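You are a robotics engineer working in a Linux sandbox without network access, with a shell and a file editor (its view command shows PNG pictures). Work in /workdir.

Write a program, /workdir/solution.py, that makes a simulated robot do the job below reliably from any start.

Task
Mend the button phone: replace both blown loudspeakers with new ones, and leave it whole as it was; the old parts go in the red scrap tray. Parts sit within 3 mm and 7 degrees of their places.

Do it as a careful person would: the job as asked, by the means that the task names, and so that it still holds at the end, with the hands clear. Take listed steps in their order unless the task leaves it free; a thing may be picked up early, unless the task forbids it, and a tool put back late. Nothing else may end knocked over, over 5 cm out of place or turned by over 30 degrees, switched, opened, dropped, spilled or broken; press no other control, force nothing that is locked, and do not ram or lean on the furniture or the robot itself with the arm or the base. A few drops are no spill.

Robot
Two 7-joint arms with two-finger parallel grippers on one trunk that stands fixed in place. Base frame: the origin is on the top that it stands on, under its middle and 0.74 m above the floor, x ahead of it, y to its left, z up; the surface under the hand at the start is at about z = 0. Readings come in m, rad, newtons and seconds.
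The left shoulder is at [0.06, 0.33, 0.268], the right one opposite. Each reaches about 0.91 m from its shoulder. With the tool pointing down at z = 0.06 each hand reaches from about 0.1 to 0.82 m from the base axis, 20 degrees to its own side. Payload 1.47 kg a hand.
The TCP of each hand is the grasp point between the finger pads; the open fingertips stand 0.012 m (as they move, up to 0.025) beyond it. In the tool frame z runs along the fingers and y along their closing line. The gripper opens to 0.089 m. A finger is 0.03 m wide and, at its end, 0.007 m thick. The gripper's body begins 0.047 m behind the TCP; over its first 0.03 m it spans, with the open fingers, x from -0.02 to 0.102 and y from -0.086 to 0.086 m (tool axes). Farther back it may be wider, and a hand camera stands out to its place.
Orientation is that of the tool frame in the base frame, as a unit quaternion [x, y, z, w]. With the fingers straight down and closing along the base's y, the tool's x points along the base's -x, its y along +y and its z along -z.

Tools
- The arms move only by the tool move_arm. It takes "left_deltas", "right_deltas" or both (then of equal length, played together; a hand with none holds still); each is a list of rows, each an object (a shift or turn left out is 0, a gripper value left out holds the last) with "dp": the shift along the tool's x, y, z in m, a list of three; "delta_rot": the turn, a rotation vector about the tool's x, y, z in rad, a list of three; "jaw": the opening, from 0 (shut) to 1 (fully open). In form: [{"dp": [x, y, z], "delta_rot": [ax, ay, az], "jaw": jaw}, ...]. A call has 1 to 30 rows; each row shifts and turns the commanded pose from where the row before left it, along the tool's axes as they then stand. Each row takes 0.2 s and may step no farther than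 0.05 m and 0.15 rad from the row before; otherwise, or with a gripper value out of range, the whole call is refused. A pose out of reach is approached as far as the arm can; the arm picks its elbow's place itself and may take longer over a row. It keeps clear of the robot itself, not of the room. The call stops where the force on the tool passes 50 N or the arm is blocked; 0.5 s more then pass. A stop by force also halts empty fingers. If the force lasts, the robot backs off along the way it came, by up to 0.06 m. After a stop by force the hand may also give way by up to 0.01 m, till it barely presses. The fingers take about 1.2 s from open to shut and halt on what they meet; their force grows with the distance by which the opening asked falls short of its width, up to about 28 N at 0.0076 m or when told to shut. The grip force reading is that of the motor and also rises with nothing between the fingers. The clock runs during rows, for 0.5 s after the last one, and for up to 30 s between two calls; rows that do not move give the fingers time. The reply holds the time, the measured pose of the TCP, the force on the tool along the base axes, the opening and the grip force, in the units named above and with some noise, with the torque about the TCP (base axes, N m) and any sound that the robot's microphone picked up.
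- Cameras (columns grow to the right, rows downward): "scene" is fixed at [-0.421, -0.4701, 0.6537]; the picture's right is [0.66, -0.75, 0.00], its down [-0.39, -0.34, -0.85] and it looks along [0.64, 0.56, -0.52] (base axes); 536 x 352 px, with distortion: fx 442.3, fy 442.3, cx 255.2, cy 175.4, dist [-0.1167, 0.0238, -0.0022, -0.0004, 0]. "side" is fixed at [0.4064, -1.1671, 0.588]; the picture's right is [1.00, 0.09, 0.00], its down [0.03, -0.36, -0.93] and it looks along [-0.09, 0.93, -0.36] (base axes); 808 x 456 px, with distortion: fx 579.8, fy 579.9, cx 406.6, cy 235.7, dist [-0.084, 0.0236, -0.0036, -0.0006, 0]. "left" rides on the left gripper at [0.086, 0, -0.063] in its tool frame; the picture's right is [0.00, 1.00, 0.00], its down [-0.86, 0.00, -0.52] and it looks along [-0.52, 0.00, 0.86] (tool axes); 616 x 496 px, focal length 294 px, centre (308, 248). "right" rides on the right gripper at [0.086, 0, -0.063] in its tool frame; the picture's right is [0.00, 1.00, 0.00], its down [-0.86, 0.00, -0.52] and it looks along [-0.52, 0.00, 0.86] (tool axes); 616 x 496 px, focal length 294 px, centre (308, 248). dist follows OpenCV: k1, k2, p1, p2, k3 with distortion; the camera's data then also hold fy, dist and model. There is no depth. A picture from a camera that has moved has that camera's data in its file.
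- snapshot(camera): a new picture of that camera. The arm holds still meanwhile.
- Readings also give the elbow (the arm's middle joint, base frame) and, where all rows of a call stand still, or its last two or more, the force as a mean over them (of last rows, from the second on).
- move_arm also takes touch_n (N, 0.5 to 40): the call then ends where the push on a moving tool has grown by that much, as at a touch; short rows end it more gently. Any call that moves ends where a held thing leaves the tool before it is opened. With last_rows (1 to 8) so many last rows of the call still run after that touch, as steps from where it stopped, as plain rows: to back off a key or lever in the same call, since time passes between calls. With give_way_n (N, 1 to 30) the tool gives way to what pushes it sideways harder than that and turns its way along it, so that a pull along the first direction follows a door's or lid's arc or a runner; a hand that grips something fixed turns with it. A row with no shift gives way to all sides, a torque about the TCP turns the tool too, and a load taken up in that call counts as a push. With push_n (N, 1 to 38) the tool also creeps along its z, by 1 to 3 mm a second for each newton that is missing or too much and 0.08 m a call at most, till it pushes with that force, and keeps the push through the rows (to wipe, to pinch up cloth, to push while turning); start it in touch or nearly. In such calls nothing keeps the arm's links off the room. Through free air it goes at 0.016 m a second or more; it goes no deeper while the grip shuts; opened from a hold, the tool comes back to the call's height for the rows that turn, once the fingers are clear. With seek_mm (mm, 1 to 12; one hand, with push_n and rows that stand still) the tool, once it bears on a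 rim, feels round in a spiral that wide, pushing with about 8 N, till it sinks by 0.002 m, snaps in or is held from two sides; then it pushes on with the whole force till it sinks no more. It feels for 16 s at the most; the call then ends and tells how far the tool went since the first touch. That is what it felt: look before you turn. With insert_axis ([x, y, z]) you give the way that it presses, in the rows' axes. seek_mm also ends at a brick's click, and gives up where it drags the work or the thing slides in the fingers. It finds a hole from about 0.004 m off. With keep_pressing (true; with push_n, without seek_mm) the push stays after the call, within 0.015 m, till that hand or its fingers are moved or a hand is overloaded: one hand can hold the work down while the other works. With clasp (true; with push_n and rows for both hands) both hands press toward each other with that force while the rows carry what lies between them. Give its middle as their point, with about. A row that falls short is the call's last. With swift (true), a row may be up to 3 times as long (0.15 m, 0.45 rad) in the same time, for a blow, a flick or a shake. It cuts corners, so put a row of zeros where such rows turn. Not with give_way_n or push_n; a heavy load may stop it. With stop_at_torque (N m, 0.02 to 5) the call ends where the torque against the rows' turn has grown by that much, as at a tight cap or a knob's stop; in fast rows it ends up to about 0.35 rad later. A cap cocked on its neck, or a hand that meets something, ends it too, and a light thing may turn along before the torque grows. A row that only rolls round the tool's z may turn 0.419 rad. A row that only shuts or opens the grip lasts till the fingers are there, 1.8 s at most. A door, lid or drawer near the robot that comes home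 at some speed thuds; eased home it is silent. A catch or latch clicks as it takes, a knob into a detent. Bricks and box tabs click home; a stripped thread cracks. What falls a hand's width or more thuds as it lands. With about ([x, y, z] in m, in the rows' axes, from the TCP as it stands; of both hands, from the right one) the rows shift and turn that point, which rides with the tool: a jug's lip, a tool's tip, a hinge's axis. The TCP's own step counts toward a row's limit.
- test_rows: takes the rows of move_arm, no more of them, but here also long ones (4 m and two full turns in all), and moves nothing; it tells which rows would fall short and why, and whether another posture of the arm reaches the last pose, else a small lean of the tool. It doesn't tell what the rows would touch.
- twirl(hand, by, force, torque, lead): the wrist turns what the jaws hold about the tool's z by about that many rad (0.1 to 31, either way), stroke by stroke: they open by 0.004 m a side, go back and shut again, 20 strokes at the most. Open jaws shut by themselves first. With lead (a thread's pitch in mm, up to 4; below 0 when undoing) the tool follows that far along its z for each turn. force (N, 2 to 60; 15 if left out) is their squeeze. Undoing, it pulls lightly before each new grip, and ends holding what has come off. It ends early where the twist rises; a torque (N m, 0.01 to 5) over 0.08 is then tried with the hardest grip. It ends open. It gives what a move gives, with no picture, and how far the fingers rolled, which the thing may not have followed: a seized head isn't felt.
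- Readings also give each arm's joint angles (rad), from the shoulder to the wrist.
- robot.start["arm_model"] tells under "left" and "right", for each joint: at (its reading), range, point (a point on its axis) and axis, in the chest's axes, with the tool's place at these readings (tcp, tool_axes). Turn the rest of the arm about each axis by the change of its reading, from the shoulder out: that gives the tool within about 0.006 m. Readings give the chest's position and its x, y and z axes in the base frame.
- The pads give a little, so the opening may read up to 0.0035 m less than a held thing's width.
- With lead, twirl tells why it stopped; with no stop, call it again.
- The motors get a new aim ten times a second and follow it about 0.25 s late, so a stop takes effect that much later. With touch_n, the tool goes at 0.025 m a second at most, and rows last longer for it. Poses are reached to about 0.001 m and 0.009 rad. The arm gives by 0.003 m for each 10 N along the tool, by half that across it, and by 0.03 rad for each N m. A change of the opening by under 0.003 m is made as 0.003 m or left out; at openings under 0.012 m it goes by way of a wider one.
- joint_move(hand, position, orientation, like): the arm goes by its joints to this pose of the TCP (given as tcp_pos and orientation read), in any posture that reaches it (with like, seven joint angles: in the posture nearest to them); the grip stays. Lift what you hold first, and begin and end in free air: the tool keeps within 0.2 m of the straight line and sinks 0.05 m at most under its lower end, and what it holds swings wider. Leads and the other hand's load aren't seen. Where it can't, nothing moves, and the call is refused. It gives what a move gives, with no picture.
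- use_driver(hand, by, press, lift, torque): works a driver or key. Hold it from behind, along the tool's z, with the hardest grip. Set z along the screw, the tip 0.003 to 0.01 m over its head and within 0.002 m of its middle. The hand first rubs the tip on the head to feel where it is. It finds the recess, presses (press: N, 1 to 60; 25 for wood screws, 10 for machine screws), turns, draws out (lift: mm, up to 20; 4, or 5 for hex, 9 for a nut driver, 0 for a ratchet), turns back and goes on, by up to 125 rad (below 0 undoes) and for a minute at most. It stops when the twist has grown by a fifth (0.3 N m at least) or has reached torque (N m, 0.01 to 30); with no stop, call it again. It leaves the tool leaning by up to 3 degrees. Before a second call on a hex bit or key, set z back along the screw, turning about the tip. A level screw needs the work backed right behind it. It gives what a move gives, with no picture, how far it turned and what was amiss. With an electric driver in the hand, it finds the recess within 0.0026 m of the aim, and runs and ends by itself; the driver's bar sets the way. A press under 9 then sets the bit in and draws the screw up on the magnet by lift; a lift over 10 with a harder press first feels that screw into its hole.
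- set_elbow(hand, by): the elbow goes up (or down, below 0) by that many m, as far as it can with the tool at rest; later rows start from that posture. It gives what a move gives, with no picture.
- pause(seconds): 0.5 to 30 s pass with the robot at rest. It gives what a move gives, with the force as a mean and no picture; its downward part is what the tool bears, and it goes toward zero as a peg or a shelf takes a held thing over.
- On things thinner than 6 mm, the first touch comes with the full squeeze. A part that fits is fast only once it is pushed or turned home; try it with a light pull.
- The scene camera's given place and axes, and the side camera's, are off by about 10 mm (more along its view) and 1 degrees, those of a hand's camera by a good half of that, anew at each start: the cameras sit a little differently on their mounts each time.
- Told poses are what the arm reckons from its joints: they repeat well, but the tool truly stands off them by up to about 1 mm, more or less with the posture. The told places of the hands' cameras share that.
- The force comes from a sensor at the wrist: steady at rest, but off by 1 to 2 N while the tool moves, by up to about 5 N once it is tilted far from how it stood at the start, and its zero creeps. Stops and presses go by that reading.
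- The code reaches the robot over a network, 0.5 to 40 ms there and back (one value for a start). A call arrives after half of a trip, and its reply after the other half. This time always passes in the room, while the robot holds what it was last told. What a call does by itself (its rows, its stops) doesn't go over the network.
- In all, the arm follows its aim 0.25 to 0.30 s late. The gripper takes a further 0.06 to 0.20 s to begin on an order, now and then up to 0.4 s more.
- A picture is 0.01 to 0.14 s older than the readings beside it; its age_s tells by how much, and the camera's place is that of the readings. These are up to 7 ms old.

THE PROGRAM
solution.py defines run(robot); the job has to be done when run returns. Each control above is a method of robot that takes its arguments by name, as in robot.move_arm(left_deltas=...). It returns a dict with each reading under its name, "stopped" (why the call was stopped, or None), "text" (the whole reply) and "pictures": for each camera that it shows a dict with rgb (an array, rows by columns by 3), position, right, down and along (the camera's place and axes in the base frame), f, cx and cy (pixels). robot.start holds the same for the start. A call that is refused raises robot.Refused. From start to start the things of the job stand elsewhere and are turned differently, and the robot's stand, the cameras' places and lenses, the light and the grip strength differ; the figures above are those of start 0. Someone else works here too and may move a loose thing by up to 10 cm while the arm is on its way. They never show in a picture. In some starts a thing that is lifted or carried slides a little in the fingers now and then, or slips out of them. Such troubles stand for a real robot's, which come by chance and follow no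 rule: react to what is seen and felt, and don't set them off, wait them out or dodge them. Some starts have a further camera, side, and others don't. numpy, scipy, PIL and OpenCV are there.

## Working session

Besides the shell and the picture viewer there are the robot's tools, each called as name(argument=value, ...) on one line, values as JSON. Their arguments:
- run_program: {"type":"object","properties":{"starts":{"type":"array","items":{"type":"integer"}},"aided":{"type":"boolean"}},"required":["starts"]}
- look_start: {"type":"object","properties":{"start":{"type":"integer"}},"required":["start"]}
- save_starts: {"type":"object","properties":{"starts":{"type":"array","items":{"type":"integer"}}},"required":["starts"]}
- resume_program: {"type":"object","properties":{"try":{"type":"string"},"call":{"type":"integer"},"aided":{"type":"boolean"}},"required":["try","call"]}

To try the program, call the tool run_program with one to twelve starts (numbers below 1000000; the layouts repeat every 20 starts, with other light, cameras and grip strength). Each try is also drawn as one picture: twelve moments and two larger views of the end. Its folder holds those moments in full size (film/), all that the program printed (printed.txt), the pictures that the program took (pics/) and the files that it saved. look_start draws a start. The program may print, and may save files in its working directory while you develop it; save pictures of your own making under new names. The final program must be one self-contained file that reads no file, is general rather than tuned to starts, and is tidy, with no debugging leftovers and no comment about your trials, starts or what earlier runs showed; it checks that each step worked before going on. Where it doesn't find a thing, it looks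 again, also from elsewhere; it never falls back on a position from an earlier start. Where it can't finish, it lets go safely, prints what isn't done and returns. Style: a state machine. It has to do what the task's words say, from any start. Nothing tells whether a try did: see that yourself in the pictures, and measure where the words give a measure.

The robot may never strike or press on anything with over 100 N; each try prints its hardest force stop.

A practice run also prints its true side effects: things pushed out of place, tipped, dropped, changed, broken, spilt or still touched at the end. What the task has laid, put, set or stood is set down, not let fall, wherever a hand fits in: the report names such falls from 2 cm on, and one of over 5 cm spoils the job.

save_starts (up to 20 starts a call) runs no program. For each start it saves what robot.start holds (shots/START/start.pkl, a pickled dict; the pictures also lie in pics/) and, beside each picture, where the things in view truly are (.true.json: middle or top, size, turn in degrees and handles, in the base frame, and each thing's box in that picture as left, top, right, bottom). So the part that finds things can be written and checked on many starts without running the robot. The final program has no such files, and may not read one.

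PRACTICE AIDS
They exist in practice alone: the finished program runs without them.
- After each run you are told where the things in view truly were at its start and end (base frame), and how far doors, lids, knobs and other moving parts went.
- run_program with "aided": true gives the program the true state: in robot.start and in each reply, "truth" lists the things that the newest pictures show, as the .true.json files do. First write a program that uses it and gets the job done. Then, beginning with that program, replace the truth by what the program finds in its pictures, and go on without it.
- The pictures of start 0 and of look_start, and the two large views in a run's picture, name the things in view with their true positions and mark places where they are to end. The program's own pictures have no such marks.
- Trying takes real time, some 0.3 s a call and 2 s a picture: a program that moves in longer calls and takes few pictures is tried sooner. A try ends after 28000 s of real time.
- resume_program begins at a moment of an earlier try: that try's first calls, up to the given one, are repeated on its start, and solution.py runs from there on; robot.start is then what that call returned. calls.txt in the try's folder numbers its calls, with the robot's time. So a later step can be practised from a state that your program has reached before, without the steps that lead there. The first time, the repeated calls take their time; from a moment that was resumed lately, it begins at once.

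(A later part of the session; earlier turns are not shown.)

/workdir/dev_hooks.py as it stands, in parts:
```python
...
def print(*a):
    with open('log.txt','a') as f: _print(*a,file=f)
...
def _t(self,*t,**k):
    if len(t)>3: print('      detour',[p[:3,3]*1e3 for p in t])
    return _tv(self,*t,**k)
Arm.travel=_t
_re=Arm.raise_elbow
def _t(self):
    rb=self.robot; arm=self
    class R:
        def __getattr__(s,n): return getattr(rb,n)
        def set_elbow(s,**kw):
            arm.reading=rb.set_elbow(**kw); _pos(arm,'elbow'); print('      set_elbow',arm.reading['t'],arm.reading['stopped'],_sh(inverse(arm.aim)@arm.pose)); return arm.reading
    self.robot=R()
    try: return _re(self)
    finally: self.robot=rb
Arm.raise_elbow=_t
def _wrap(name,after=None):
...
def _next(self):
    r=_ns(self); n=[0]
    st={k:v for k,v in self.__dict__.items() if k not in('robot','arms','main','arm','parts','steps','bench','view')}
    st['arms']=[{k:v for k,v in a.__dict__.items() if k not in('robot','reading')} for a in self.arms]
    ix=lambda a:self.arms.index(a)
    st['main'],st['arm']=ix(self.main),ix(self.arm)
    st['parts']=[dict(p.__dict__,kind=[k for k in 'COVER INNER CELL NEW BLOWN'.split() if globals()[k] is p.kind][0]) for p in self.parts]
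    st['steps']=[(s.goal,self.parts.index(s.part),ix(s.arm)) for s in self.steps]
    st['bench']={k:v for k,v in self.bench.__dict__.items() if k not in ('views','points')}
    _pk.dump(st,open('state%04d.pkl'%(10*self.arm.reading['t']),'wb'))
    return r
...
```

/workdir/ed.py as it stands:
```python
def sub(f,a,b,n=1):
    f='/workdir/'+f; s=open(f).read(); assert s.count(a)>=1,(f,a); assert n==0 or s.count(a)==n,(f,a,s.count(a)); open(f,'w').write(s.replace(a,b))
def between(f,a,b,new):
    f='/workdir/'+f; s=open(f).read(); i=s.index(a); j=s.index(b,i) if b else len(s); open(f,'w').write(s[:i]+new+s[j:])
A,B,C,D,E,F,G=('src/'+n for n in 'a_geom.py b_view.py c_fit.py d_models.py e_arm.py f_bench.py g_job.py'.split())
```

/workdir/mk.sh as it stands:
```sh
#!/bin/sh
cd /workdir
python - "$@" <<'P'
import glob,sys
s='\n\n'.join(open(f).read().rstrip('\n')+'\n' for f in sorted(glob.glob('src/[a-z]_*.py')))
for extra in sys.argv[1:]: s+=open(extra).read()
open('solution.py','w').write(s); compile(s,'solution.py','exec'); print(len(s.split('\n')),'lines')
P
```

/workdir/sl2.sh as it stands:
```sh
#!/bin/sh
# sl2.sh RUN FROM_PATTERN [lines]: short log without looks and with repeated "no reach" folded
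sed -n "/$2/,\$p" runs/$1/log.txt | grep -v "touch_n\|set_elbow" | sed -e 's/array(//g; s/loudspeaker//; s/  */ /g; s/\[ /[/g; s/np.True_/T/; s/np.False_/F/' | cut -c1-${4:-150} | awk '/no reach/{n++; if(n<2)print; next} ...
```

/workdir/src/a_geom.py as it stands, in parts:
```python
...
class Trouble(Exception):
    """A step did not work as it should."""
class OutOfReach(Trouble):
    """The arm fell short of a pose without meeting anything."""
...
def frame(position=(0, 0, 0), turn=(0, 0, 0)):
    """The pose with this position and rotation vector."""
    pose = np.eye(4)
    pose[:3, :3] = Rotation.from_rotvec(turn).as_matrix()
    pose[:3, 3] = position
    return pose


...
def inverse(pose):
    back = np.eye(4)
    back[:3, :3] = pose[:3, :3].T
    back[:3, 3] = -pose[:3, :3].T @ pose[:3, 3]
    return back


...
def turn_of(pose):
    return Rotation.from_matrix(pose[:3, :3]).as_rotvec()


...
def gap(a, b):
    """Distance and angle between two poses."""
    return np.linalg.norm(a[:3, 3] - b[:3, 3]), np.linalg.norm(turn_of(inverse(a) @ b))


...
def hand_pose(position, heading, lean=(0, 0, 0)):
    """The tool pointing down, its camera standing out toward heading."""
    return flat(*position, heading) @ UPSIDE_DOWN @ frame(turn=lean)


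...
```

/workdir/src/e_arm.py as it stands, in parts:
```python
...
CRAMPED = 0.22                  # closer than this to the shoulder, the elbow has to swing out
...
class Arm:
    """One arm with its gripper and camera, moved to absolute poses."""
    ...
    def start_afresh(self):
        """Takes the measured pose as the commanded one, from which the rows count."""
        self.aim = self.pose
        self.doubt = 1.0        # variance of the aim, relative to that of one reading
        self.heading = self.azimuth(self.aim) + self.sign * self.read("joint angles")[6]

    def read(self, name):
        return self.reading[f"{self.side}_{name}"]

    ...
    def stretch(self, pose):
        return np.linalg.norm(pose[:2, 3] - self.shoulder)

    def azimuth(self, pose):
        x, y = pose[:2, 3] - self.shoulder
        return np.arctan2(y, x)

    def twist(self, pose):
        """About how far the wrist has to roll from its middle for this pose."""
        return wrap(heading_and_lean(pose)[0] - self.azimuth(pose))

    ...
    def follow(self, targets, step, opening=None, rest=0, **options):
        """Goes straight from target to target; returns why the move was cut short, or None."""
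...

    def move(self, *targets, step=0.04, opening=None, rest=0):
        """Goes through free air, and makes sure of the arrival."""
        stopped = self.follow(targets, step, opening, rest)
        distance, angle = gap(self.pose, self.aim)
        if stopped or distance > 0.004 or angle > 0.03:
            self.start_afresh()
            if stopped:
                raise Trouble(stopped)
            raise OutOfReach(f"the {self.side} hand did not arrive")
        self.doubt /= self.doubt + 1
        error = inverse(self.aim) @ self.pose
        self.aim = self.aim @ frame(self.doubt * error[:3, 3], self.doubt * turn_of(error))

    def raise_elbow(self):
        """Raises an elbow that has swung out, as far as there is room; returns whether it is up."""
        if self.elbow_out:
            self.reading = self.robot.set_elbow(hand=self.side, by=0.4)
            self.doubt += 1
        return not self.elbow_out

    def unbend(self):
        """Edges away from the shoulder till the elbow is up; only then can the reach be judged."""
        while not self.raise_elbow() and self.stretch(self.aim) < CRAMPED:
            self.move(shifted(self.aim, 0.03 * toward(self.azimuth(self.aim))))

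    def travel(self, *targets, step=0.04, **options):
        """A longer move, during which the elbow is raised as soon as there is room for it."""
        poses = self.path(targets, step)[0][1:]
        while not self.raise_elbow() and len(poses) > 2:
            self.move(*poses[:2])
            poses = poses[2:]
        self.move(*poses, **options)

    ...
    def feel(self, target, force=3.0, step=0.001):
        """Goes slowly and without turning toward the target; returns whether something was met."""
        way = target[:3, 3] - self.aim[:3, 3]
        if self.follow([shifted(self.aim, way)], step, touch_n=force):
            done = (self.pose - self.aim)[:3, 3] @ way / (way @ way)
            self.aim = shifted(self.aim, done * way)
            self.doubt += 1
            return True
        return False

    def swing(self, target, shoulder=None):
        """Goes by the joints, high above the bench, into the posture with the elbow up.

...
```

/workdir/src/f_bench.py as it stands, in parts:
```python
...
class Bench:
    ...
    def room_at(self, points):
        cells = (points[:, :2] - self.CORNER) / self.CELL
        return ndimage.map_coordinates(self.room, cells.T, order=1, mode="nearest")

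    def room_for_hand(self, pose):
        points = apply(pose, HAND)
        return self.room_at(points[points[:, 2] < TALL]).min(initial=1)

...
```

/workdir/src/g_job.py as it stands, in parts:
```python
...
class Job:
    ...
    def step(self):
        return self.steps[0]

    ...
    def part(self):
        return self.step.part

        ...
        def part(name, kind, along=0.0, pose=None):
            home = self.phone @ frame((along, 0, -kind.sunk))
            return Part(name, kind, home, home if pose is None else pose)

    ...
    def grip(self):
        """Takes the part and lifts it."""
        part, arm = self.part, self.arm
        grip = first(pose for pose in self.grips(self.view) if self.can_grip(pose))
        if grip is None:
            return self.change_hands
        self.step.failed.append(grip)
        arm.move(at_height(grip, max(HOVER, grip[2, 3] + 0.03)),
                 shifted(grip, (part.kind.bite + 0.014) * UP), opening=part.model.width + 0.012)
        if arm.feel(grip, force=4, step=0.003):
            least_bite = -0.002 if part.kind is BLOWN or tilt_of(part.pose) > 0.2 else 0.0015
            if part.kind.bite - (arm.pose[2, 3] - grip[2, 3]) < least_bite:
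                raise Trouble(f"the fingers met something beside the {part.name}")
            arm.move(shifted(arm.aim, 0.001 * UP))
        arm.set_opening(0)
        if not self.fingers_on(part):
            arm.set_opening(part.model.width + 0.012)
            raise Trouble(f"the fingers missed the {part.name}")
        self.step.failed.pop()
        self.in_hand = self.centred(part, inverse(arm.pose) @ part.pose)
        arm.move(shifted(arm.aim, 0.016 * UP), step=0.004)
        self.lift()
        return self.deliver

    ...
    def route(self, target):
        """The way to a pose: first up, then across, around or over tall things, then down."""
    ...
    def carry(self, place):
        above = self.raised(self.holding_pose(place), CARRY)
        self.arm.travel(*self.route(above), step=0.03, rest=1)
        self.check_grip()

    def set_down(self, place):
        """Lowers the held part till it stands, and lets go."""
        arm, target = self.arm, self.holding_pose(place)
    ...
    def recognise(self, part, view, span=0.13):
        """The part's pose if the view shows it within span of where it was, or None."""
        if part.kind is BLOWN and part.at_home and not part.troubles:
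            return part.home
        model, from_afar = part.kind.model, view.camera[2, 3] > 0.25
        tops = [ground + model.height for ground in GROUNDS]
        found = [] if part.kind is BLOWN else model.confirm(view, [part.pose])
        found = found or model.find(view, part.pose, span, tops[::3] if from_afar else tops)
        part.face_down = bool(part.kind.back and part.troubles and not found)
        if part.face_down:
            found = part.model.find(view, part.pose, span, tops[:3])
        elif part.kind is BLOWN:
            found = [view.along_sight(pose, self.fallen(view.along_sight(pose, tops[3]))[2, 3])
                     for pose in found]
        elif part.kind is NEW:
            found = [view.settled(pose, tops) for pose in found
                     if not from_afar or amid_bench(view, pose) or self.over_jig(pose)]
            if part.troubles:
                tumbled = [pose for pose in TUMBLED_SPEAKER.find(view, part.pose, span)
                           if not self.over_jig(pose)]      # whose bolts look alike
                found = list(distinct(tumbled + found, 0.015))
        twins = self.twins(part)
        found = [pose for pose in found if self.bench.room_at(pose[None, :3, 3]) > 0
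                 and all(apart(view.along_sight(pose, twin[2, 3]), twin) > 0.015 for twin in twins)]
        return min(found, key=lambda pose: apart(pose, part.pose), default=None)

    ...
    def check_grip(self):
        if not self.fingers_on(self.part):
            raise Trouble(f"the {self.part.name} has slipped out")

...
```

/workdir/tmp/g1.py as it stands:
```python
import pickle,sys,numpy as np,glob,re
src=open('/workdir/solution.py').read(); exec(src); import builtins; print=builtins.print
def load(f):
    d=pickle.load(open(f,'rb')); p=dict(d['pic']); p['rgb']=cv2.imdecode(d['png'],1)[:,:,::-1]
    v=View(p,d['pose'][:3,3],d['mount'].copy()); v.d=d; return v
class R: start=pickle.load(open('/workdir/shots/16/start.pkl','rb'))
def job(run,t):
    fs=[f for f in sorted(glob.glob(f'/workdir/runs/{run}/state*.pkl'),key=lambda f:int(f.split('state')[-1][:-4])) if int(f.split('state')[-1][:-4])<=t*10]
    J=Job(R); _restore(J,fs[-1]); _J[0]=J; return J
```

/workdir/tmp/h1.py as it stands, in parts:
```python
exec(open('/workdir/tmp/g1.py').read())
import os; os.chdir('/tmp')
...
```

```bash
cd /workdir && python - <<'P'
from ed import *
between(E,'    def move(self','    def raise_elbow','''    def move(self, *targets, step=0.04, opening=None, rest=0):
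        """Goes through free air, and makes sure of the arrival."""
        stopped = self.follow(targets, step, opening, rest)
        if stopped:
            self.start_afresh()
            raise Trouble(stopped)
        self.check_arrival()
        self.doubt /= self.doubt + 1
        error = inverse(self.aim) @ self.pose
        self.aim = self.aim @ frame(self.doubt * error[:3, 3], self.doubt * turn_of(error))

    def check_arrival(self):
        distance, angle = gap(self.pose, self.aim)
        if distance > 0.004 or angle > 0.03:
            self.start_afresh()
            raise OutOfReach(f"the {self.side} hand did not arrive")

    def shift_elbow(self, by):
        self.reading = self.robot.set_elbow(hand=self.side, by=by)
        self.doubt += 1

    def lower_elbow(self):
        """Lets the elbow swing out if the hand is to sink close to the shoulder."""
        if self.stretch(self.aim) < CRAMPED and not self.elbow_out:
            self.shift_elbow(-0.04)

''')
sub(E,'''            self.reading = self.robot.set_elbow(hand=self.side, by=0.4)
            self.doubt += 1
''','''            self.shift_elbow(0.4)
''')
sub(E,'''            return True
        return False

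    def swing''','''            return True
        self.check_arrival()
        return False

    def swing''')
sub(G,'''        self.step.failed.append(grip)
        arm.move(at_height''','''        if part.troubles:
            arm.lower_elbow()
        self.step.failed.append(grip)
        arm.move(at_height''')
sub(G,'''        self.arm.travel(*self.route(above), step=0.03, rest=1)
        self.check_grip()
''','''        self.arm.travel(*self.route(above), step=0.03, rest=1)
        if self.part.troubles:
            self.arm.lower_elbow()
        self.check_grip()
''')
sub('dev_hooks.py','_re=Arm.raise_elbow','_re=Arm.shift_elbow')
sub('dev_hooks.py','''def _t(self):
    rb=''','''def _t(self,by):
    rb=''')
sub('dev_hooks.py','try: return _re(self)','try: return _re(self,by)')
sub('dev_hooks.py','Arm.raise_elbow=_t','Arm.shift_elbow=_t')
sub('dev_hooks.py',"print('      set_elbow',","print('      set_elbow',kw['by'],")
P
./mk.sh dev_hooks.py; grep -h "touch_n" runs/0[34]*_start*/log.txt | grep -v "touch \|stopped\|row " | awk '{print $3}' | sort | uniq -c; ls runs/040_start69/state*; grep -n " 18[45]\.\| 26[45]\." runs/040_start69/calls.txt
```

```text
1913 lines
      2 3.0}
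    960 4}
runs/040_start69/state0678.pkl
runs/040_start69/state0866.pkl
runs/040_start69/state1132.pkl
runs/040_start69/state1350.pkl
runs/040_start69/state1580.pkl
runs/040_start69/state1853.pkl
runs/040_start69/state2320.pkl
runs/040_start69/state2626.pkl
runs/040_start69/state3208.pkl
runs/040_start69/state3582.pkl
142:142 184.0 s move_arm
143:143 185.3 s move_arm
144:144 185.3 s snapshot
145:145 185.4 s test_rows
```

```bash
cd /workdir && echo "
RESUME='/workdir/runs/040_start69/state1853.pkl'" > tmp/r1.py && ./mk.sh dev_hooks.py tmp/r1.py
```

```text
1915 lines
```

resume_program(try="040_start69", call=144, aided=true)

```text
start 69: the program crashed; ended at 211 s after 23 calls; force stops 0; side effects: none; picture: runs/043_start69/film.png
truly, at the start (base frame, m): new loudspeaker middle [0.153, 0.15, 0.005], turned -142.0 degrees; new loudspeaker middle [0.187, -0.095, 0.013], turned -140.0 degrees; button phone body middle [0.275, 0.16, 0.024], turned -90.0 degrees; green back cover middle [0.275, 0.16, 0.038], turned -90.0 degrees; red scrap tray top [0.275, -0.225, 0.004], turned -90.0 degrees; button phone leaflet middle [0.548, 0.24, 0.133], turned -73.0 degrees; red scrap tray middle [0.275, -0.225, 0.013], turned -90.0 degrees; spares board middle [0.175, -0.025, 0.004], turned -99.0 degrees
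truly, at the end (base frame, m): new loudspeaker middle [0.275, 0.209, 0.033], turned -116.0 degrees; new loudspeaker middle [0.275, 0.111, 0.033], turned 152.0 degrees; thick phone battery middle [0.266, 0.323, 0.006], turned -100.0 degrees; button phone body middle [0.275, 0.16, 0.024], turned -90.0 degrees; grey inner cover middle [0.28, -0.045, 0.007], turned -90.0 degrees; green back cover middle [0.38, 0.1, 0.008], turned -90.0 degrees; blown loudspeaker middle [0.268, -0.193, 0.009], turned -90.0 degrees; red scrap tray top [0.275, -0.225, 0.004], turned -90.0 degrees; button phone leaflet middle [0.548, 0.24, 0.133], turned -73.0 degrees; spares board middle [0.175, -0.025, 0.004], turned -99.0 degrees; red scrap tray middle [0.275, -0.225, 0.013], turned -90.0 degrees; mug middle [0.69, -0.46, 0.048], turned 50.0 degrees
real 58s; done 1; []
Traceback (most recent call last):
  File "solution.py", line 1908, in run
    try: J.run()
         ~~~~~^^
  File "solution.py", line 1047, in run
    state = state()
  File "solution.py", line 1892, in _next
    _pk.dump(st,open('state%04d.pkl'%(10*self.arm.reading['t']),'wb'))
    ~~~~~~~~^^^^^^^^^^^^^^^^^^^^^^^^^^^^^^^^^^^^^^^^^^^^^^^^^^^^^^^^^^
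_pickle.PicklingError: Can't pickle <class '<run_path>.Job'>: import of module '<run_path>' failed
```

```bash
cd /workdir && sed -i "s/not in('robot','arms','main','arm','parts','steps','bench','view')/not in('robot','arms','main','arm','parts','steps','bench','view','survey')/" dev_hooks.py && ./mk.sh dev_hooks.py tmp/r1.py
```

```text
1915 lines
```

resume_program(try="040_start69", call=153, aided=true)

```text
start 69: the program ran to its end; ended at 383 s after 153 calls; force stops 0; side effects: none; picture: runs/044_start69/film.png
truly, at the start (base frame, m): new loudspeaker middle [0.153, 0.15, 0.005], turned -142.0 degrees; new loudspeaker middle [0.187, -0.095, 0.013], turned -140.0 degrees; button phone body middle [0.275, 0.16, 0.024], turned -90.0 degrees; green back cover middle [0.275, 0.16, 0.038], turned -90.0 degrees; red scrap tray top [0.275, -0.225, 0.004], turned -90.0 degrees; button phone leaflet middle [0.548, 0.24, 0.133], turned -73.0 degrees; red scrap tray middle [0.275, -0.225, 0.013], turned -90.0 degrees; spares board middle [0.175, -0.025, 0.004], turned -99.0 degrees
truly, at the end (base frame, m): new loudspeaker middle [0.275, 0.111, 0.033], turned 152.0 degrees; thick phone battery middle [0.275, 0.16, 0.036], turned -90.0 degrees; button phone body middle [0.275, 0.16, 0.024], turned -90.0 degrees; grey inner cover middle [0.275, 0.16, 0.035], turned -90.0 degrees; green back cover middle [0.275, 0.16, 0.038], turned -91.0 degrees; blown loudspeaker middle [0.268, -0.23, 0.009], turned -89.0 degrees; blown loudspeaker middle [0.268, -0.193, 0.009], turned -90.0 degrees; red scrap tray top [0.275, -0.225, 0.004], turned -90.0 degrees; button phone leaflet middle [0.548, 0.24, 0.133], turned -73.0 degrees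; spares board middle [0.175, -0.025, 0.004], turned -99.0 degrees; mug middle [0.69, -0.46, 0.048], turned 50.0 degrees
real 529s; done 5; ['trouble: the left hand cannot fit the new loudspeaker']
```

```bash
cd /workdir && grep -v "look v\|recognise\|off home" runs/044_start69/log.txt | sed -e 's/array(//g; s/  */ /g' | cut -c1-120 | grep -A7 "s grip" | head -70
```

```text
226s grip new loudspeaker right
 229.3 {'touch_n': 4} [152.9 149.9 29.8] [0.3, 0.2, 0.0] 0.0335
234s lay_aside new loudspeaker right
 look_at_grip [ 0.8 0. -18.8 -0.1 0.5 0. ]
 241.3 {'touch_n': 4} [191.8 99.2 32.4] [0.4, -0.4, -0.2] 0.022
 242.8 {'touch_n': 3.0} row 5 (right hand): touch [192.1 99.4 29.7] [0.3, 0.1, 0.5] 0.022
 set_down [192. 100. 10. 0. 0. 90.]
done: lay aside the new loudspeaker
--
257s grip new loudspeaker left
 261.2 {'touch_n': 4} [184.1 97.3 29.5] [-0.1, -0.3, 0.1] 0.0341
265s insert new loudspeaker left
 look_at_grip [ -8.4 -0. -19.3 0. -0.6 0. ]
 270.9 {'touch_n': 3.0} row 6 (left hand): touch [278.5 200.8 60.7] [0.1, -0.2, 0.2] 0.022
 feel_depth [ -8.8 -0. -19.7 0. -0.6 0. ]
 273.9 {'touch_n': 3.0} row 5 (left hand): touch [274.5 199.7 60.1] [-0.1, 0.5, 0.6] 0.022
 277.1 {'touch_n': 3.0} row 6 (left hand): touch [274.2 200.5 57.8] [-0.7, -0.1, 0.3] 0.022
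--
284s grip inner cover left
 287.4 {'touch_n': 4} [279.2 -92.9 28.3] [-0.3, -0.3, 0.3] 0.0623
292s insert inner cover left
 look_at_grip [-49. 0.2 -14.9 0. -0.1 -0.3]
 298.2 {'touch_n': 3.0} row 13 (left hand): touch [274.4 111.3 58.3] [-0.9, 0.2, 0.7] 0.0512
301s press inner cover left
 lies_at_home (np.True_, [-0. , 0. , 1.1, -0. , -0.1, -0.1]))
 308.6 {'touch_n': 24} row 20 (left hand): touch [274.9 159.5 56.5] [-0.5, -0.1, 1.0] 0.0232
--
321s grip battery left
 set_elbow -0.04 322.9 None [ 0.1 0. -0.2 -0.1 0.1 -0. ]
 327.8 {'touch_n': 4} [265.2 323.1 28.3] [-0.5, 0.1, 0.4] 0.0542
332s insert battery left
 set_elbow 0.4 333.6 None [-0.1 -0.2 0.3 0.1 -0.1 0. ]
 look_at_grip [ 0.6 0.2 -17.1 -0.2 -0.5 179.6]
 340.5 {'touch_n': 3.0} row 16 (left hand): touch [274.5 159.8 58.9] [-0.6, 0.0, 0.7] 0.0428
343s inspect battery left
--
350s grip back cover left
 354.0 {'touch_n': 4} [380.2 100.4 25.3] [-0.7, -0.3, 0.3] 0.0701
358s insert back cover left
 look_at_grip [ -0.2 -0.1 -10.5 -0.1 -0.2 -0.3]
 364.6 {'touch_n': 3.0} row 14 (left hand): touch [274.8 160.1 57.4] [-0.4, 0.0, 0.7] 0.058
368s press back cover left
 lies_at_home (np.True_, [ 0.2, 0.5, 1.1, -0.1, -0.2, 0.1]))
 375.2 {'touch_n': 24} row 21 (left hand): touch [275.6 159.2 71.6] [0.1, 0.1, 2.8] 0.0143
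```

```bash
cd /workdir && ./mk.sh dev_hooks.py; cp -r src old/src_045
```

```text
1913 lines
```

run_program(starts=[116,176,196,98,118,113,163,216], aided=true)

```text
start 116: the program ran to its end; ended at 583 s after 440 calls; force stops 3, the hardest at 50 N; side effects: none; picture: runs/045_start116/film.png
truly, at the start (base frame, m): new loudspeaker middle [0.333, 0.015, 0.01], turned -157.0 degrees; new loudspeaker middle [0.353, -0.153, 0.005], turned 105.0 degrees; button phone body middle [0.175, 0.16, 0.024], turned -90.0 degrees; green back cover middle [0.175, 0.16, 0.038], turned -90.0 degrees; red scrap tray top [0.175, -0.225, 0.004], turned -90.0 degrees; button phone leaflet middle [0.426, 0.297, 0.133], turned -89.0 degrees; spares board middle [0.286, -0.017, 0.004], turned -60.0 degrees; red scrap tray middle [0.175, -0.225, 0.013], turned -90.0 degrees
truly, at the end (base frame, m): new loudspeaker middle [0.176, 0.209, 0.033], turned -148.0 degrees; new loudspeaker middle [0.175, 0.111, 0.033], turned 86.0 degrees; button phone body middle [0.175, 0.16, 0.024], turned -90.0 degrees; green back cover middle [0.175, 0.16, 0.038], turned -90.0 degrees; red scrap tray top [0.175, -0.225, 0.004], turned -90.0 degrees; spares board middle [0.286, -0.017, 0.004], turned -60.0 degrees; button phone leaflet middle [0.437, 0.287, 0.133], turned -85.0 degrees; mug middle [0.59, -0.46, 0.048], turned 50.0 degrees
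real 1456s; done 14; ['trouble: the new loudspeaker sits badly between the fingers', 'trouble: stopped in row 9 (left hand): the held thing left the tool; the commanded pose is', 'trouble: the new loudspeaker sits badly between the fingers', 'trouble: the left hand did not arrive', 'trouble: stopped in row 13 (left hand): the force on the tool passed its limit at 50 N (th', 'trouble: stopped in row 3 (left hand): the force on the tool passed its limit at 50 N (the', 'trouble: stopped in row 4 (left hand): the force on the tool passed its limit at 50 N (the', 'trouble: the left hand did not arrive', 'trouble: the fingers missed the back cover']

start 176: the program ran to its end; ended at 358 s after 271 calls; force stops 0; side effects: none; picture: runs/045_start176/film.png
truly, at the start (base frame, m): new loudspeaker middle [0.333, 0.015, 0.01], turned -157.0 degrees; new loudspeaker middle [0.353, -0.153, 0.005], turned 105.0 degrees; button phone body middle [0.175, 0.16, 0.024], turned -90.0 degrees; green back cover middle [0.175, 0.16, 0.038], turned -90.0 degrees; red scrap tray top [0.175, -0.225, 0.004], turned -90.0 degrees; button phone leaflet middle [0.426, 0.297, 0.133], turned -89.0 degrees; spares board middle [0.286, -0.017, 0.004], turned -60.0 degrees; red scrap tray middle [0.175, -0.225, 0.013], turned -90.0 degrees
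truly, at the end (base frame, m): new loudspeaker middle [0.175, 0.209, 0.033], turned 170.0 degrees; new loudspeaker middle [0.175, 0.11, 0.033], turned 111.0 degrees; button phone body middle [0.175, 0.16, 0.024], turned -90.0 degrees; green back cover middle [0.175, 0.16, 0.038], turned -90.0 degrees; blown loudspeaker middle [0.169, -0.193, 0.009], turned -91.0 degrees; spares board middle [0.286, -0.017, 0.004], turned -60.0 degrees; button phone leaflet middle [0.426, 0.297, 0.133], turned -89.0 degrees; mug middle [0.59, -0.46, 0.048], turned 50.0 degrees
real 991s; done 11; ['trouble: the new loudspeaker sits badly between the fingers']

start 196: the program ran to its end; ended at 355 s after 271 calls; force stops 0; side effects: none; picture: runs/045_start196/film.png
truly, at the start (base frame, m): new loudspeaker middle [0.333, 0.015, 0.01], turned -157.0 degrees; new loudspeaker middle [0.353, -0.153, 0.005], turned 105.0 degrees; button phone body middle [0.175, 0.16, 0.024], turned -90.0 degrees; green back cover middle [0.175, 0.16, 0.038], turned -90.0 degrees; red scrap tray top [0.175, -0.225, 0.004], turned -90.0 degrees; button phone leaflet middle [0.426, 0.297, 0.133], turned -89.0 degrees; spares board middle [0.286, -0.017, 0.004], turned -60.0 degrees; red scrap tray middle [0.175, -0.225, 0.013], turned -90.0 degrees
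truly, at the end (base frame, m): new loudspeaker middle [0.175, 0.111, 0.033], turned 172.0 degrees; new loudspeaker middle [0.175, 0.208, 0.033], turned 117.0 degrees; button phone body middle [0.175, 0.16, 0.024], turned -90.0 degrees; green back cover middle [0.175, 0.16, 0.038], turned -90.0 degrees; red scrap tray top [0.175, -0.225, 0.004], turned -90.0 degrees; spares board middle [0.286, -0.017, 0.004], turned -60.0 degrees; button phone leaflet middle [0.426, 0.297, 0.133], turned -89.0 degrees; mug middle [0.59, -0.46, 0.048], turned 50.0 degrees
real 976s; done 11; ['trouble: the new loudspeaker sits badly between the fingers']

start 98: the program ran to its end; ended at 284 s after 178 calls; force stops 0; side effects: none; picture: runs/045_start98/film.png
truly, at the start (base frame, m): new loudspeaker middle [0.212, -0.064, 0.013], turned -59.0 degrees; new loudspeaker middle [0.047, 0.096, 0.005], turned 79.0 degrees; button phone body middle [0.225, 0.16, 0.024], turned -90.0 degrees; green back cover middle [0.225, 0.16, 0.038], turned -90.0 degrees; red scrap tray top [0.225, -0.225, 0.004], turned -90.0 degrees; spares board middle [0.247, -0.045, 0.004], turned -78.0 degrees; button phone leaflet middle [0.547, 0.143, 0.133], turned -104.0 degrees; red scrap tray middle [0.225, -0.225, 0.013], turned -90.0 degrees
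truly, at the end (base frame, m): new loudspeaker middle [0.212, -0.064, 0.013], turned -59.0 degrees; new loudspeaker middle [0.047, 0.096, 0.005], turned 79.0 degrees; thick phone battery middle [0.132, 0.121, 0.006], turned -90.0 degrees; button phone body middle [0.225, 0.16, 0.024], turned -90.0 degrees; grey inner cover middle [0.332, 0.438, 0.007], turned -93.0 degrees; green back cover middle [0.335, 0.181, 0.008], turned -90.0 degrees; blown loudspeaker middle [0.224, 0.209, 0.033], turned -89.0 degrees; blown loudspeaker middle [0.225, 0.111, 0.033], turned -90.0 degrees; red scrap tray top [0.225, -0.225, 0.004], turned -90.0 degrees; mug middle [0.64, -0.46, 0.048], turned 50.0 degrees; button phone leaflet middle [0.547, 0.143, 0.133], turned -104.0 degrees
real 857s; done 2; ['trouble: stopped in row 7 (left hand): the held thing left the tool; the commanded pose is', 'trouble: the inner cover found no level ground to stand on', 'trouble: the inner cover found no level ground to stand on', 'trouble: the inner cover found no level ground to stand on', 'trouble: the inner cover found no level ground to stand on', 'trouble: the inner cover found no level ground to stand on', 'trouble: the inner cover found no level ground to stand on', 'trouble: the inner cover found no level ground to stand on', 'trouble: the inner cover found no level ground to stand on', 'trouble: the inner cover found no level ground to stand on', 'trouble: the inner cover found no level ground to stand on', 'trouble: the inner cover found no level ground to stand on']

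start 118: the program ran to its end; ended at 325 s after 251 calls; force stops 0; side effects: none; picture: runs/045_start118/film.png
truly, at the start (base frame, m): new loudspeaker middle [0.212, -0.064, 0.013], turned -59.0 degrees; new loudspeaker middle [0.047, 0.096, 0.005], turned 79.0 degrees; button phone body middle [0.225, 0.16, 0.024], turned -90.0 degrees; green back cover middle [0.225, 0.16, 0.038], turned -90.0 degrees; button phone leaflet middle [0.547, 0.143, 0.133], turned -104.0 degrees; spares board middle [0.247, -0.045, 0.004], turned -78.0 degrees; red scrap tray middle [0.225, -0.225, 0.013], turned -90.0 degrees
truly, at the end (base frame, m): new loudspeaker middle [0.225, 0.111, 0.033], turned -122.0 degrees; button phone body middle [0.225, 0.16, 0.024], turned -90.0 degrees; green back cover middle [0.225, 0.16, 0.038], turned -90.0 degrees; blown loudspeaker middle [0.219, -0.194, 0.009], turned -90.0 degrees; spares board middle [0.247, -0.045, 0.004], turned -78.0 degrees; button phone leaflet middle [0.547, 0.143, 0.133], turned -104.0 degrees; mug middle [0.64, -0.46, 0.048], turned 50.0 degrees
real 898s; done 10; ['trouble: the fingers missed the new loudspeaker']

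start 113: the program ran to its end; ended at 314 s after 259 calls; force stops 0; side effects: none; picture: runs/045_start113/film.png
truly, at the start (base frame, m): new loudspeaker middle [0.391, -0.107, 0.005], turned 121.0 degrees; new loudspeaker middle [0.308, 0.01, 0.005], turned 41.0 degrees; button phone body middle [0.225, 0.11, 0.024], turned -90.0 degrees; green back cover middle [0.225, 0.11, 0.038], turned -90.0 degrees; red scrap tray top [0.225, -0.275, 0.004], turned -90.0 degrees; button phone leaflet middle [0.501, 0.225, 0.133], turned -79.0 degrees; spares board middle [0.225, -0.11, 0.004], turned -90.0 degrees; red scrap tray middle [0.225, -0.275, 0.013], turned -90.0 degrees
truly, at the end (base frame, m): new loudspeaker middle [0.225, 0.158, 0.033], turned 135.0 degrees; new loudspeaker middle [0.225, 0.061, 0.033], turned 17.0 degrees; button phone body middle [0.225, 0.11, 0.024], turned -90.0 degrees; green back cover middle [0.225, 0.11, 0.038], turned -90.0 degrees; blown loudspeaker middle [0.218, -0.281, 0.009], turned -89.0 degrees; blown loudspeaker middle [0.216, -0.244, 0.009], turned -90.0 degrees; red scrap tray top [0.225, -0.275, 0.004], turned -90.0 degrees; spares board middle [0.225, -0.11, 0.004], turned -90.0 degrees; button phone leaflet middle [0.501, 0.225, 0.133], turned -79.0 degrees; mug middle [0.64, -0.51, 0.048], turned 50.0 degrees
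real 855s; done 12; ['trouble: stopped in row 4 (left hand): the held thing left the tool; the commanded pose is']

start 163: the program ran to its end; ended at 409 s after 323 calls; force stops 0; side effects: none; picture: runs/045_start163/film.png
truly, at the start (base frame, m): new loudspeaker middle [0.119, -0.209, 0.005], turned 42.0 degrees; new loudspeaker middle [0.332, -0.394, 0.005], turned -124.0 degrees; button phone body middle [0.223, -0.117, 0.024], turned -45.0 degrees; green back cover middle [0.223, -0.117, 0.038], turned -45.0 degrees; red scrap tray top [0.495, -0.389, 0.004], turned -45.0 degrees; button phone leaflet middle [0.413, -0.024, 0.133], turned -42.0 degrees; red scrap tray middle [0.495, -0.389, 0.013], turned -45.0 degrees; spares board middle [0.378, -0.272, 0.004], turned -45.0 degrees
truly, at the end (base frame, m): new loudspeaker middle [0.258, -0.151, 0.033], turned -171.0 degrees; new loudspeaker middle [0.188, -0.082, 0.033], turned 119.0 degrees; button phone body middle [0.223, -0.117, 0.024], turned -45.0 degrees; green back cover middle [0.223, -0.117, 0.038], turned -45.0 degrees; blown loudspeaker middle [0.498, -0.401, 0.009], turned 134.0 degrees; blown loudspeaker middle [0.469, -0.372, 0.009], turned -45.0 degrees; red scrap tray top [0.495, -0.389, 0.004], turned -45.0 degrees; button phone leaflet middle [0.413, -0.024, 0.133], turned -42.0 degrees; spares board middle [0.378, -0.272, 0.004], turned -45.0 degrees
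real 1077s; done 11; ['trouble: the right hand did not arrive', 'trouble: the right hand did not arrive', 'trouble: the new loudspeaker sits badly between the fingers']

start 216: the program ran to its end; ended at 346 s after 264 calls; force stops 0; side effects: none; picture: runs/045_start216/film.png
truly, at the start (base frame, m): new loudspeaker middle [0.333, 0.015, 0.01], turned -157.0 degrees; new loudspeaker middle [0.353, -0.153, 0.005], turned 105.0 degrees; button phone body middle [0.175, 0.16, 0.024], turned -90.0 degrees; green back cover middle [0.175, 0.16, 0.038], turned -90.0 degrees; red scrap tray top [0.175, -0.225, 0.004], turned -90.0 degrees; button phone leaflet middle [0.426, 0.297, 0.133], turned -89.0 degrees; spares board middle [0.286, -0.017, 0.004], turned -60.0 degrees; red scrap tray middle [0.175, -0.225, 0.013], turned -90.0 degrees
truly, at the end (base frame, m): new loudspeaker middle [0.175, 0.111, 0.033], turned 107.0 degrees; new loudspeaker middle [0.175, 0.209, 0.033], turned 124.0 degrees; button phone body middle [0.175, 0.16, 0.024], turned -90.0 degrees; green back cover middle [0.175, 0.16, 0.038], turned -90.0 degrees; red scrap tray top [0.175, -0.225, 0.004], turned -90.0 degrees; spares board middle [0.286, -0.017, 0.004], turned -60.0 degrees; button phone leaflet middle [0.426, 0.297, 0.133], turned -89.0 degrees; mug middle [0.59, -0.46, 0.048], turned 50.0 degrees
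real 963s; done 11; ['trouble: the new loudspeaker sits badly between the fingers']
```

```bash
cd /workdir && sed -n '/s locate inner/,$p' runs/045_start98/log.txt | grep -v "set_elbow" | sed -e 's/array(//g; s/  */ /g' | cut -c1-170 | head -42; tail -14 runs/045_start98/log.txt | cut -c1-150
```

```text
86s locate inner cover left
 look v015 [([0.225, 0.16, 0.035], -90.0, 0)]
 recognise ([225.3, 159.3, 43.2, 0.2, -0.1, -90. ]), 'home', [-0.1, 0. , 0.2, 0.2, -0.1, 0. ]))
88s grip inner cover left
 91.1 {'touch_n': 4} [225.6 110.7 57.6] [-0.2, 0.2, 0.4] 0.0632
 94.2 ['heard: pop'] [224.8 110.8 73.6] [-0.3, 0.1, -0.3] 0.0511
95s lay_aside inner cover left
 97.3 row 7 (left hand): the held thing left the tool; the commanded pose is now the measured one [299.5 251.9 76.2] [-0.4, 0.1, 0.2] 0.032
trouble: stopped in row 7 (left hand): the held thing left the tool; the commanded pose is now the measured one
97s recover inner cover left
98s locate inner cover left
 look v016 [([0.273, 0.229, 0.022], -90.0, 43)]
 recognise None
101s seek inner cover left
 look v017 [([0.273, 0.229, 0.022], -90.0, 43)]
 recognise None
 look v018 [([0.273, 0.229, 0.022], -90.0, 43)]
 recognise None
 look v019 [([0.273, 0.229, 0.022], -90.0, 43)]
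 recognise None
 look v020 [([0.273, 0.229, 0.022], -90.0, 43)]
 recognise None
 look v021 [([0.273, 0.229, 0.022], -90.0, 43)]
 recognise ([277.4, 230.4, 26.6, -42.1, 0.6, -90.2]), '', '')
 look v022 [([0.273, 0.229, 0.022], -90.0, 43)]
 recognise ([278.7, 229.3, 28.9, -42.6, -0. , -89.9]), '', '')
165s grip inner cover left
 168.7 {'touch_n': 4} [275.3 278.5 36.6] [-0.4, -0.2, -0.6] 0.0632
173s lay_aside inner cover left
 look v023 [([0.308, 0.34, 0.057], -90.0, 23)]
 look_at_grip [49.2 -0. -6.1 -0. -0.1 0. ]
 181.5 {'touch_n': 4} row 11 (left hand): touch [307.6 389.2 31.4] [-0.1, -0.1, -0.3] 0.0517
trouble: the inner cover found no level ground to stand on
182s recover inner cover left
183s lay_aside inner cover left
 look v024 [([0.264, 0.364, 0.056], -89.0, 24)]
 look_at_grip [49.2 -0. -6.1 -0. -0.1 0. ]
 190.8 {'touch_n': 4} row 11 (left hand): touch [263.7 413.6 31.2] [-0.4, -0.1, -0.2] 0.0517
trouble: the inner cover found no level ground to stand on
191s recover inner cover left
192s lay_aside inner cover left
 look v025 [([0.36, 0.34, 0.056], -90.0, 24)]
    look_at_grip [49.2 -0.  -6.1 -0.  -0.1  0. ]
       279.1 {'touch_n': 4} row 11 (left hand): touch  [335.7 485.4  31.2] [-1.1, 0.0, 1.1] 0.0517
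trouble: the inner cover found no level ground to stand on
279s give_up inner cover left
NOT DONE: lay aside the inner cover
NOT DONE: scrap the blown loudspeaker
NOT DONE: scrap the blown loudspeaker
NOT DONE: fit the new loudspeaker
NOT DONE: fit the new loudspeaker
NOT DONE: fit the inner cover
NOT DONE: fit the battery
NOT DONE: fit the back cover
       280.0 {'touch_n': 3.0} row 2 (left hand): touch  [336.1 485.6  31.2] [-0.6, 0.1, 0.4] 0.0517
283s withdraw inner cover left
```

```bash
cd /workdir && ./sl2.sh 045_start116 "held thing left" 110 200 | sed -e 's/the commanded pose is now the measured one//; s/the force on the tool passed its limit/FORCE/' | cut -c1-170
```

```text
 217.6 row 9 (left hand): the held thing left the tool;  [420.3 -23.8 79.8] [-0.2, -0.4, 0.0] 0.0
trouble: stopped in row 9 (left hand): the held thing left the tool; 
218s recover new left
218s locate new left
 look v029 [([0.437, -0.061, 0.005], 175.0, 180), ([0.175, 0.111, 0.033], 86.0, 0)]
 recognise ([436.6, -61.5, 0. , 180. , 0. , 0. ]), '', '')
 look v030 [([0.437, -0.061, 0.005], 175.0, 180), ([0.175, 0.111, 0.033], 86.0, 0)]
 recognise ([436.9, -62. , 0. , 180. , 0. , 0. ]), '', '')
225s grip new left
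234s lay_aside new left
 detour [[437.1, -73.9, 76.8]), [437.1, -73.9, 360. ]), [233., 463., 360.]), [233. , 463. , 75.5])]
 look_at_grip [-4.5 -0. -30.7 -178.6 0. -180. ]
 set_down [248. 448. 10. 0. 0. -44.9]
done: lay aside the new 
264s locate new left
 look v031 [([0.245, 0.449, 0.011], -133.0, 90), ([0.175, 0.111, 0.033], 86.0, 0)]
 recognise ([249.7, 446.1, 11. , 127.3, 0. , 140. ]), '', '')
 look v032 [([0.245, 0.449, 0.011], -133.0, 90), ([0.175, 0.111, 0.033], 86.0, 0)]
 recognise ([249.1, 445.3, 11. , 127.3, 0. , 140. ]), '', '')
275s grip new left
284s insert new left
trouble: the new sits badly between the fingers
284s recover new left
285s lay_aside new left
 look_at_grip [4.5 -0. -22.2 -127.6 0. -180. ]
 set_down [224. 492. 10. 0. 0. -44.9]
done: lay aside the new 
301s locate new left
 look v033 [([0.219, 0.498, 0.005], -126.0, 0), ([0.175, 0.111, 0.033], 86.0, 0)]
 recognise ([218.8, 497.7, 10. , -0.4, 0.3, 115.3]), '', '')
312s grip new left
322s insert new left
 detour [[219.2, 498. , 77.7]), [225.3, 381.5, 77.7]), [174.9, 208.4, 77.7]), [174.9, 208.4, 77.5])]
 325.5 ['left hand out of reach, approached as far as the arm can: row 9 (row 9: joint 2, 4 at its end (1 is at the shoulder); short by 0.009 m and 0.035 rad)'] [214.5 34
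trouble: the left hand did not arrive
326s recover new left
326s lay_aside new left
 detour [[274.5, 345.1, 77.5]), [307.3, 162.2, 77.5]), [420. , -20.7, 77.5]), [420. , -20.7, 77.5])]
 335.2 row 13 (left hand): FORCE at 50 N (the readings are from after the stop);  [344.2 101.8 80. ] [-1.1, -0.1, 2.2] 0.0216
trouble: stopped in row 13 (left hand): FORCE at 50 N (the readings are from after the stop); 
335s recover new left
336s lay_aside new left
 337.9 row 3 (left hand): FORCE at 50 N (the readings are from after the stop);  [349.5 93.5 81.2] [-0.2, 0.1, -0.1] 0.0216
trouble: stopped in row 3 (left hand): FORCE at 50 N (the readings are from after the stop); 
338s recover new left
339s lay_aside new left
 340.8 row 4 (left hand): FORCE at 50 N (the readings are from after the stop);  [365.1 68.8 81.5] [0.1, -0.1, 0.2] 0.0216
trouble: stopped in row 4 (left hand): FORCE at 50 N (the readings are from after the stop); 
341s recover new left
342s lay_aside new left
 look v034 [([0.42, -0.02, 0.052], 146.0, 1), ([0.175, 0.111, 0.033], 86.0, 0)]
 look_at_grip [-0.4 0.1 -19.2 -0.1 0.8 0. ]
 set_down [420. -20. 10. 0. 0. -89.9]
done: lay aside the new 
354s locate new left
 look v035 [([0.42, -0.02, 0.005], 146.0, 0), ([0.175, 0.111, 0.033], 86.0, 0)]
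 recognise ([419.7, -20.2, 10. , 0.2, 1.5, -89.9]), '', '')
361s grip new left
369s insert new left
 detour [[424.9, -13.5, 78. ]), [271.6, 65.3, 78. ]), [174.9, 200.7, 78. ]), [174.9, 200.7, 78. ])]
 look v036 [([0.175, 0.209, 0.054], 9.0, 0), ([0.175, 0.111, 0.033], 86.0, 0)]
 look_at_grip [9. 0.2 -19.1 0.3 -0.1 0. ]
 377.4 ['left hand out of reach, approached as far as the arm can: row 1 (row 1: joint 4, 7 at its end (1 is at the shoulder); short by 0.004 m and 0.0 rad)'] [174.9 198.
trouble: the left hand did not arrive
377s recover new left
378s lay_aside new left
 look v037 [([0.276, -0.147, 0.052], -171.0, 0), ([0.175, 0.111, 0.033], 86.0, 0)]
 look_at_grip [8.4 0.2 -19.7 0.8 3. -0. ]
 set_down [276. -148. 10. 0. 0. -89.9]
done: lay aside the new 
397s locate new left
 look v038 [([0.276, -0.149, 0.005], -170.0, 0), ([0.175, 0.111, 0.033], 86.0, 0)]
 recognise ([275.7, -148.7, 10. , 0.5, 1.1, -89.9]), '', '')
405s grip new left
412s insert new left
 look v039 [([0.175, 0.209, 0.053], -149.0, 0), ([0.175, 0.111, 0.033], 86.0, 0)]
 look_at_grip [0.6 0.2 -19.6 0.2 1.2 0. ]
 off home [0.1 3.7 3.5 -0. -0. 0. ]
 feel_depth [0.2 0.2 -19.9 0.2 1.2 0. ]
 off home [0.2 0.4 1.9 -0.3 0.3 0. ]
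 off home [0.5 0.9 3.2 -0. -0. 0. ]
 off home [0.1 0.6 1.8 -0.4 0.4 -0. ]
 off home [2. 0.6 2.8 -0.1 0. 0. ]
 off home [0.7 0.4 1.9 -0.4 0.4 -0. ]
 off home [0.2 1.2 2.3 -0.2 0.1 0. ]
 look v040 [([0.176, 0.208, 0.039], -149.0, 1), ([0.175, 0.111, 0.033], 86.0, 0)]
 look_at_grip [0.2 0.2 -19.9 0.3 1.4 0. ]
 off home [0.6 3.5 3.1 -0.1 0.1 -0. ]
 feel_depth [0.3 0.2 -19.8 0.3 1.4 0. ]
 off home [0.1 0.7 2.3 -0.4 0.6 0. ]
 off home [0.3 2.1 3. -0.1 0.3 -0.1]
 off home [1.5 0.7 2.6 -0.1 0.3 0. ]
 off home [1.1 2.1 2.9 -0.1 0.3 0. ]
 off home [-0.3 1.4 2.4 -0.1 0.3 -0.1]
 off home [2.1 0.5 2.9 -0.1 0.3 -0.1]
 look v041 [([0.175, 0.206, 0.038], -148.0, 1), ([0.175, 0.111, 0.033], 86.0, 0)]
 look_at_grip [0.5 0.1 -19.5 0.4 0.9 -0. ]
 off home [0.1 3.1 3.2 -0. -0.2 0. ]
 feel_depth [0.4 0.1 -19.6 0.4 0.9 -0. ]
 off home [-0.3 0.8 0.4 -0.4 0.4 0.4]
478s inspect new left
 look v042 [([0.176, 0.209, 0.033], -148.0, 0), ([0.175, 0.111, 0.033], 86.0, 0)]
 lies_at_home (T, [-0.4, 0.7, 0. , -0. , -0.1, -0. ]))
done: fit the new 
482s locate inner cover left
 detour [[196.1, 187.2, 108.1]), [147.2, 142.1, 108.1]), [48. , 112. , 108.1]), [48., 112., 90.])]
 look v043 [([0.048, 0.111, 0.007], 0.0, 0)]
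 recognise ([47.9, 111.7, 13.5, 0. , 0.1, 0.3]), '', '')
488s grip inner cover left
496s insert inner cover left
```

```bash
cd /workdir && awk '$1>318 && $1<352' runs/045_start116/posture.txt | cut -c1-130; cat tmp/m1.py; cat > tmp/h2.py <<'P'
exec(open('/workdir/tmp/g1.py').read())
import os; os.chdir('/tmp')
J=job('045_start116',305); a=J.arm
np.set_printoptions(precision=0,suppress=True,linewidth=200)
for l in open('/workdir/runs/045_start116/posture.txt'):
    if l.startswith('32') and '274 345' in l.replace('  ',' '): print(l)
for h0 in range(-180,180,45):
    a.aim=hand_pose((0.2745,0.3451,0.0775),np.radians(h0)); a.heading=a.azimuth(a.aim)+a.twist(a.aim)
    print(h0, round(1e3*J.bench.room_for_hand(a.aim)))
for p in ((0.344,0.102),(0.307,0.162),(0.365,0.069),(0.35,0.1),(0.42,-0.02)):
    print(p,round(1e3*J.bench.room_at(np.array([p]))[0]),[round(1e3*J.bench.room_for_hand(hand_pose((*p,0.08),np.radians(h)))) for h in range(-180,180,45)])
P
python tmp/h2.py
```

```text
320.7 l move [219 498  46] az 47 j [  3 -45 -67 172 -59  48  -8] elbow [-128  388  492]
321.8 l move [220 498  78] az 47 j [  0 -53 -59 171 -53  58 -10] elbow [-157  375  466]
323.2 l elbow [220 498  78] az 46 j [-26 -37 -27 174 -24  42 -31] elbow [-75 291 531]
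325.5 l move [214 340  78] az 4 j [  44 -115  -72  181  -71  116  -11] elbow [-99 556 157]
326.5 l move [214 341  78] az 4 j [  44 -115  -72  181  -71  116  -11] elbow [-100  555  158]
327.3 l elbow [214 341  78] az 4 j [  44 -115  -72  181  -71  116  -11] elbow [-100  555  157]
328.1 l move [245 343  77] az 4 j [  52 -105  -72  175  -74  107   -8] elbow [-75 588 207]
329.6 l elbow [245 343  78] az 4 j [ 21 -59 -40 181 -40  59 -34] elbow [-143  446  451]
330.4 l move [274 345  78] az 4 j [ 28 -47 -43 175 -40  51 -32] elbow [-92 450 495]
331.5 l elbow [274 345  77] az 4 j [ 12 -41 -23 177 -22  45 -45] elbow [-90 383 520]
335.2 l move [344 102  80] az -39 j [ 46  -5  -8 150  -1  34 -39] elbow [ 85 314 564]
336.1 l move [346 100  80] az -39 j [ 46  -4  -8 150  -2  34 -38] elbow [ 85 314 564]
337.9 l move [350  94  81] az -39 j [ 47  -4  -7 149  -1  34 -38] elbow [ 88 310 564]
338.8 l move [349  94  79] az -39 j [ 46  -3  -7 149  -2  33 -37] elbow [ 89 309 564]
340.8 l move [365  69  82] az -41 j [ 47   1  -6 144  -2  34 -38] elbow [102 293 560]
341.7 l move [364  68  80] az -41 j [ 47   1  -6 144  -2  33 -38] elbow [102 293 560]
344.4 l move [420 -20  77] az -44 j [ 47  18  -3 120   1  41 -46] elbow [158 228 530]
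345.8 l move [420 -20  78] az -44 j [ 47  18  -3 120   2  41 -47] elbow [159 229 530]
351.4 l move [420 -21  30] az -44 j [ 46  24  -2 121   2  34 -47] elbow [178 211 514]
import pickle,cv2,numpy as np,sys,glob
st=pickle.load(open(sorted(glob.glob(f'/workdir/runs/{sys.argv[1]}/state*'))[0],'rb')); b=st['bench']
im=np.zeros(b['room'].shape+(3,),np.uint8); im[b['bare']]=(0,110,0); im[b['room']<=0]=(255,255,255); im[abs(b['room']-0.09)<0.002]=(0,0,255)
for x in np.arange(0,0.8,0.1): im[int((x+0.1)/0.004),::3]=(0,255,255)
for y in np.arange(-0.6,0.7,0.1): im[::3,int((y+0.7)/0.004)]=(0,255,255)
im=cv2.resize(im[::-1,::-1],None,fx=2,fy=2,interpolation=0)
d=[cv2.imdecode(pickle.load(open(f'/workdir/runs/{sys.argv[1]}/v{n:03d}.pkl','rb'))['png'],1) for n in (1,int(sys.argv[2]))]
top=np.zeros((496,1232,3),np.uint8); top[:440,:700]=im
cv2.imwrite('/workdir/tmp/a.png',np.vstack([top[:440],np.hstack(d)]))
-180 27
-135 -29
-90 -32
-45 -60
0 -57
45 -36
90 -32
135 -2
(0.344, 0.102) 44 [0, 1, -36, -39, -56, -58, -45, -42]
(0.307, 0.162) 69 [-9, -5, -21, -24, -45, -48, -29, -17]
(0.365, 0.069) 39 [-16, 10, -2, -37, -24, -51, -43, -30]
(0.35, 0.1) 38 [-8, -5, -34, -39, -54, -63, -44, -44]
(0.42, -0.02) 120 [34, 39, 90, 38, 34, 7, 10, 13]
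```

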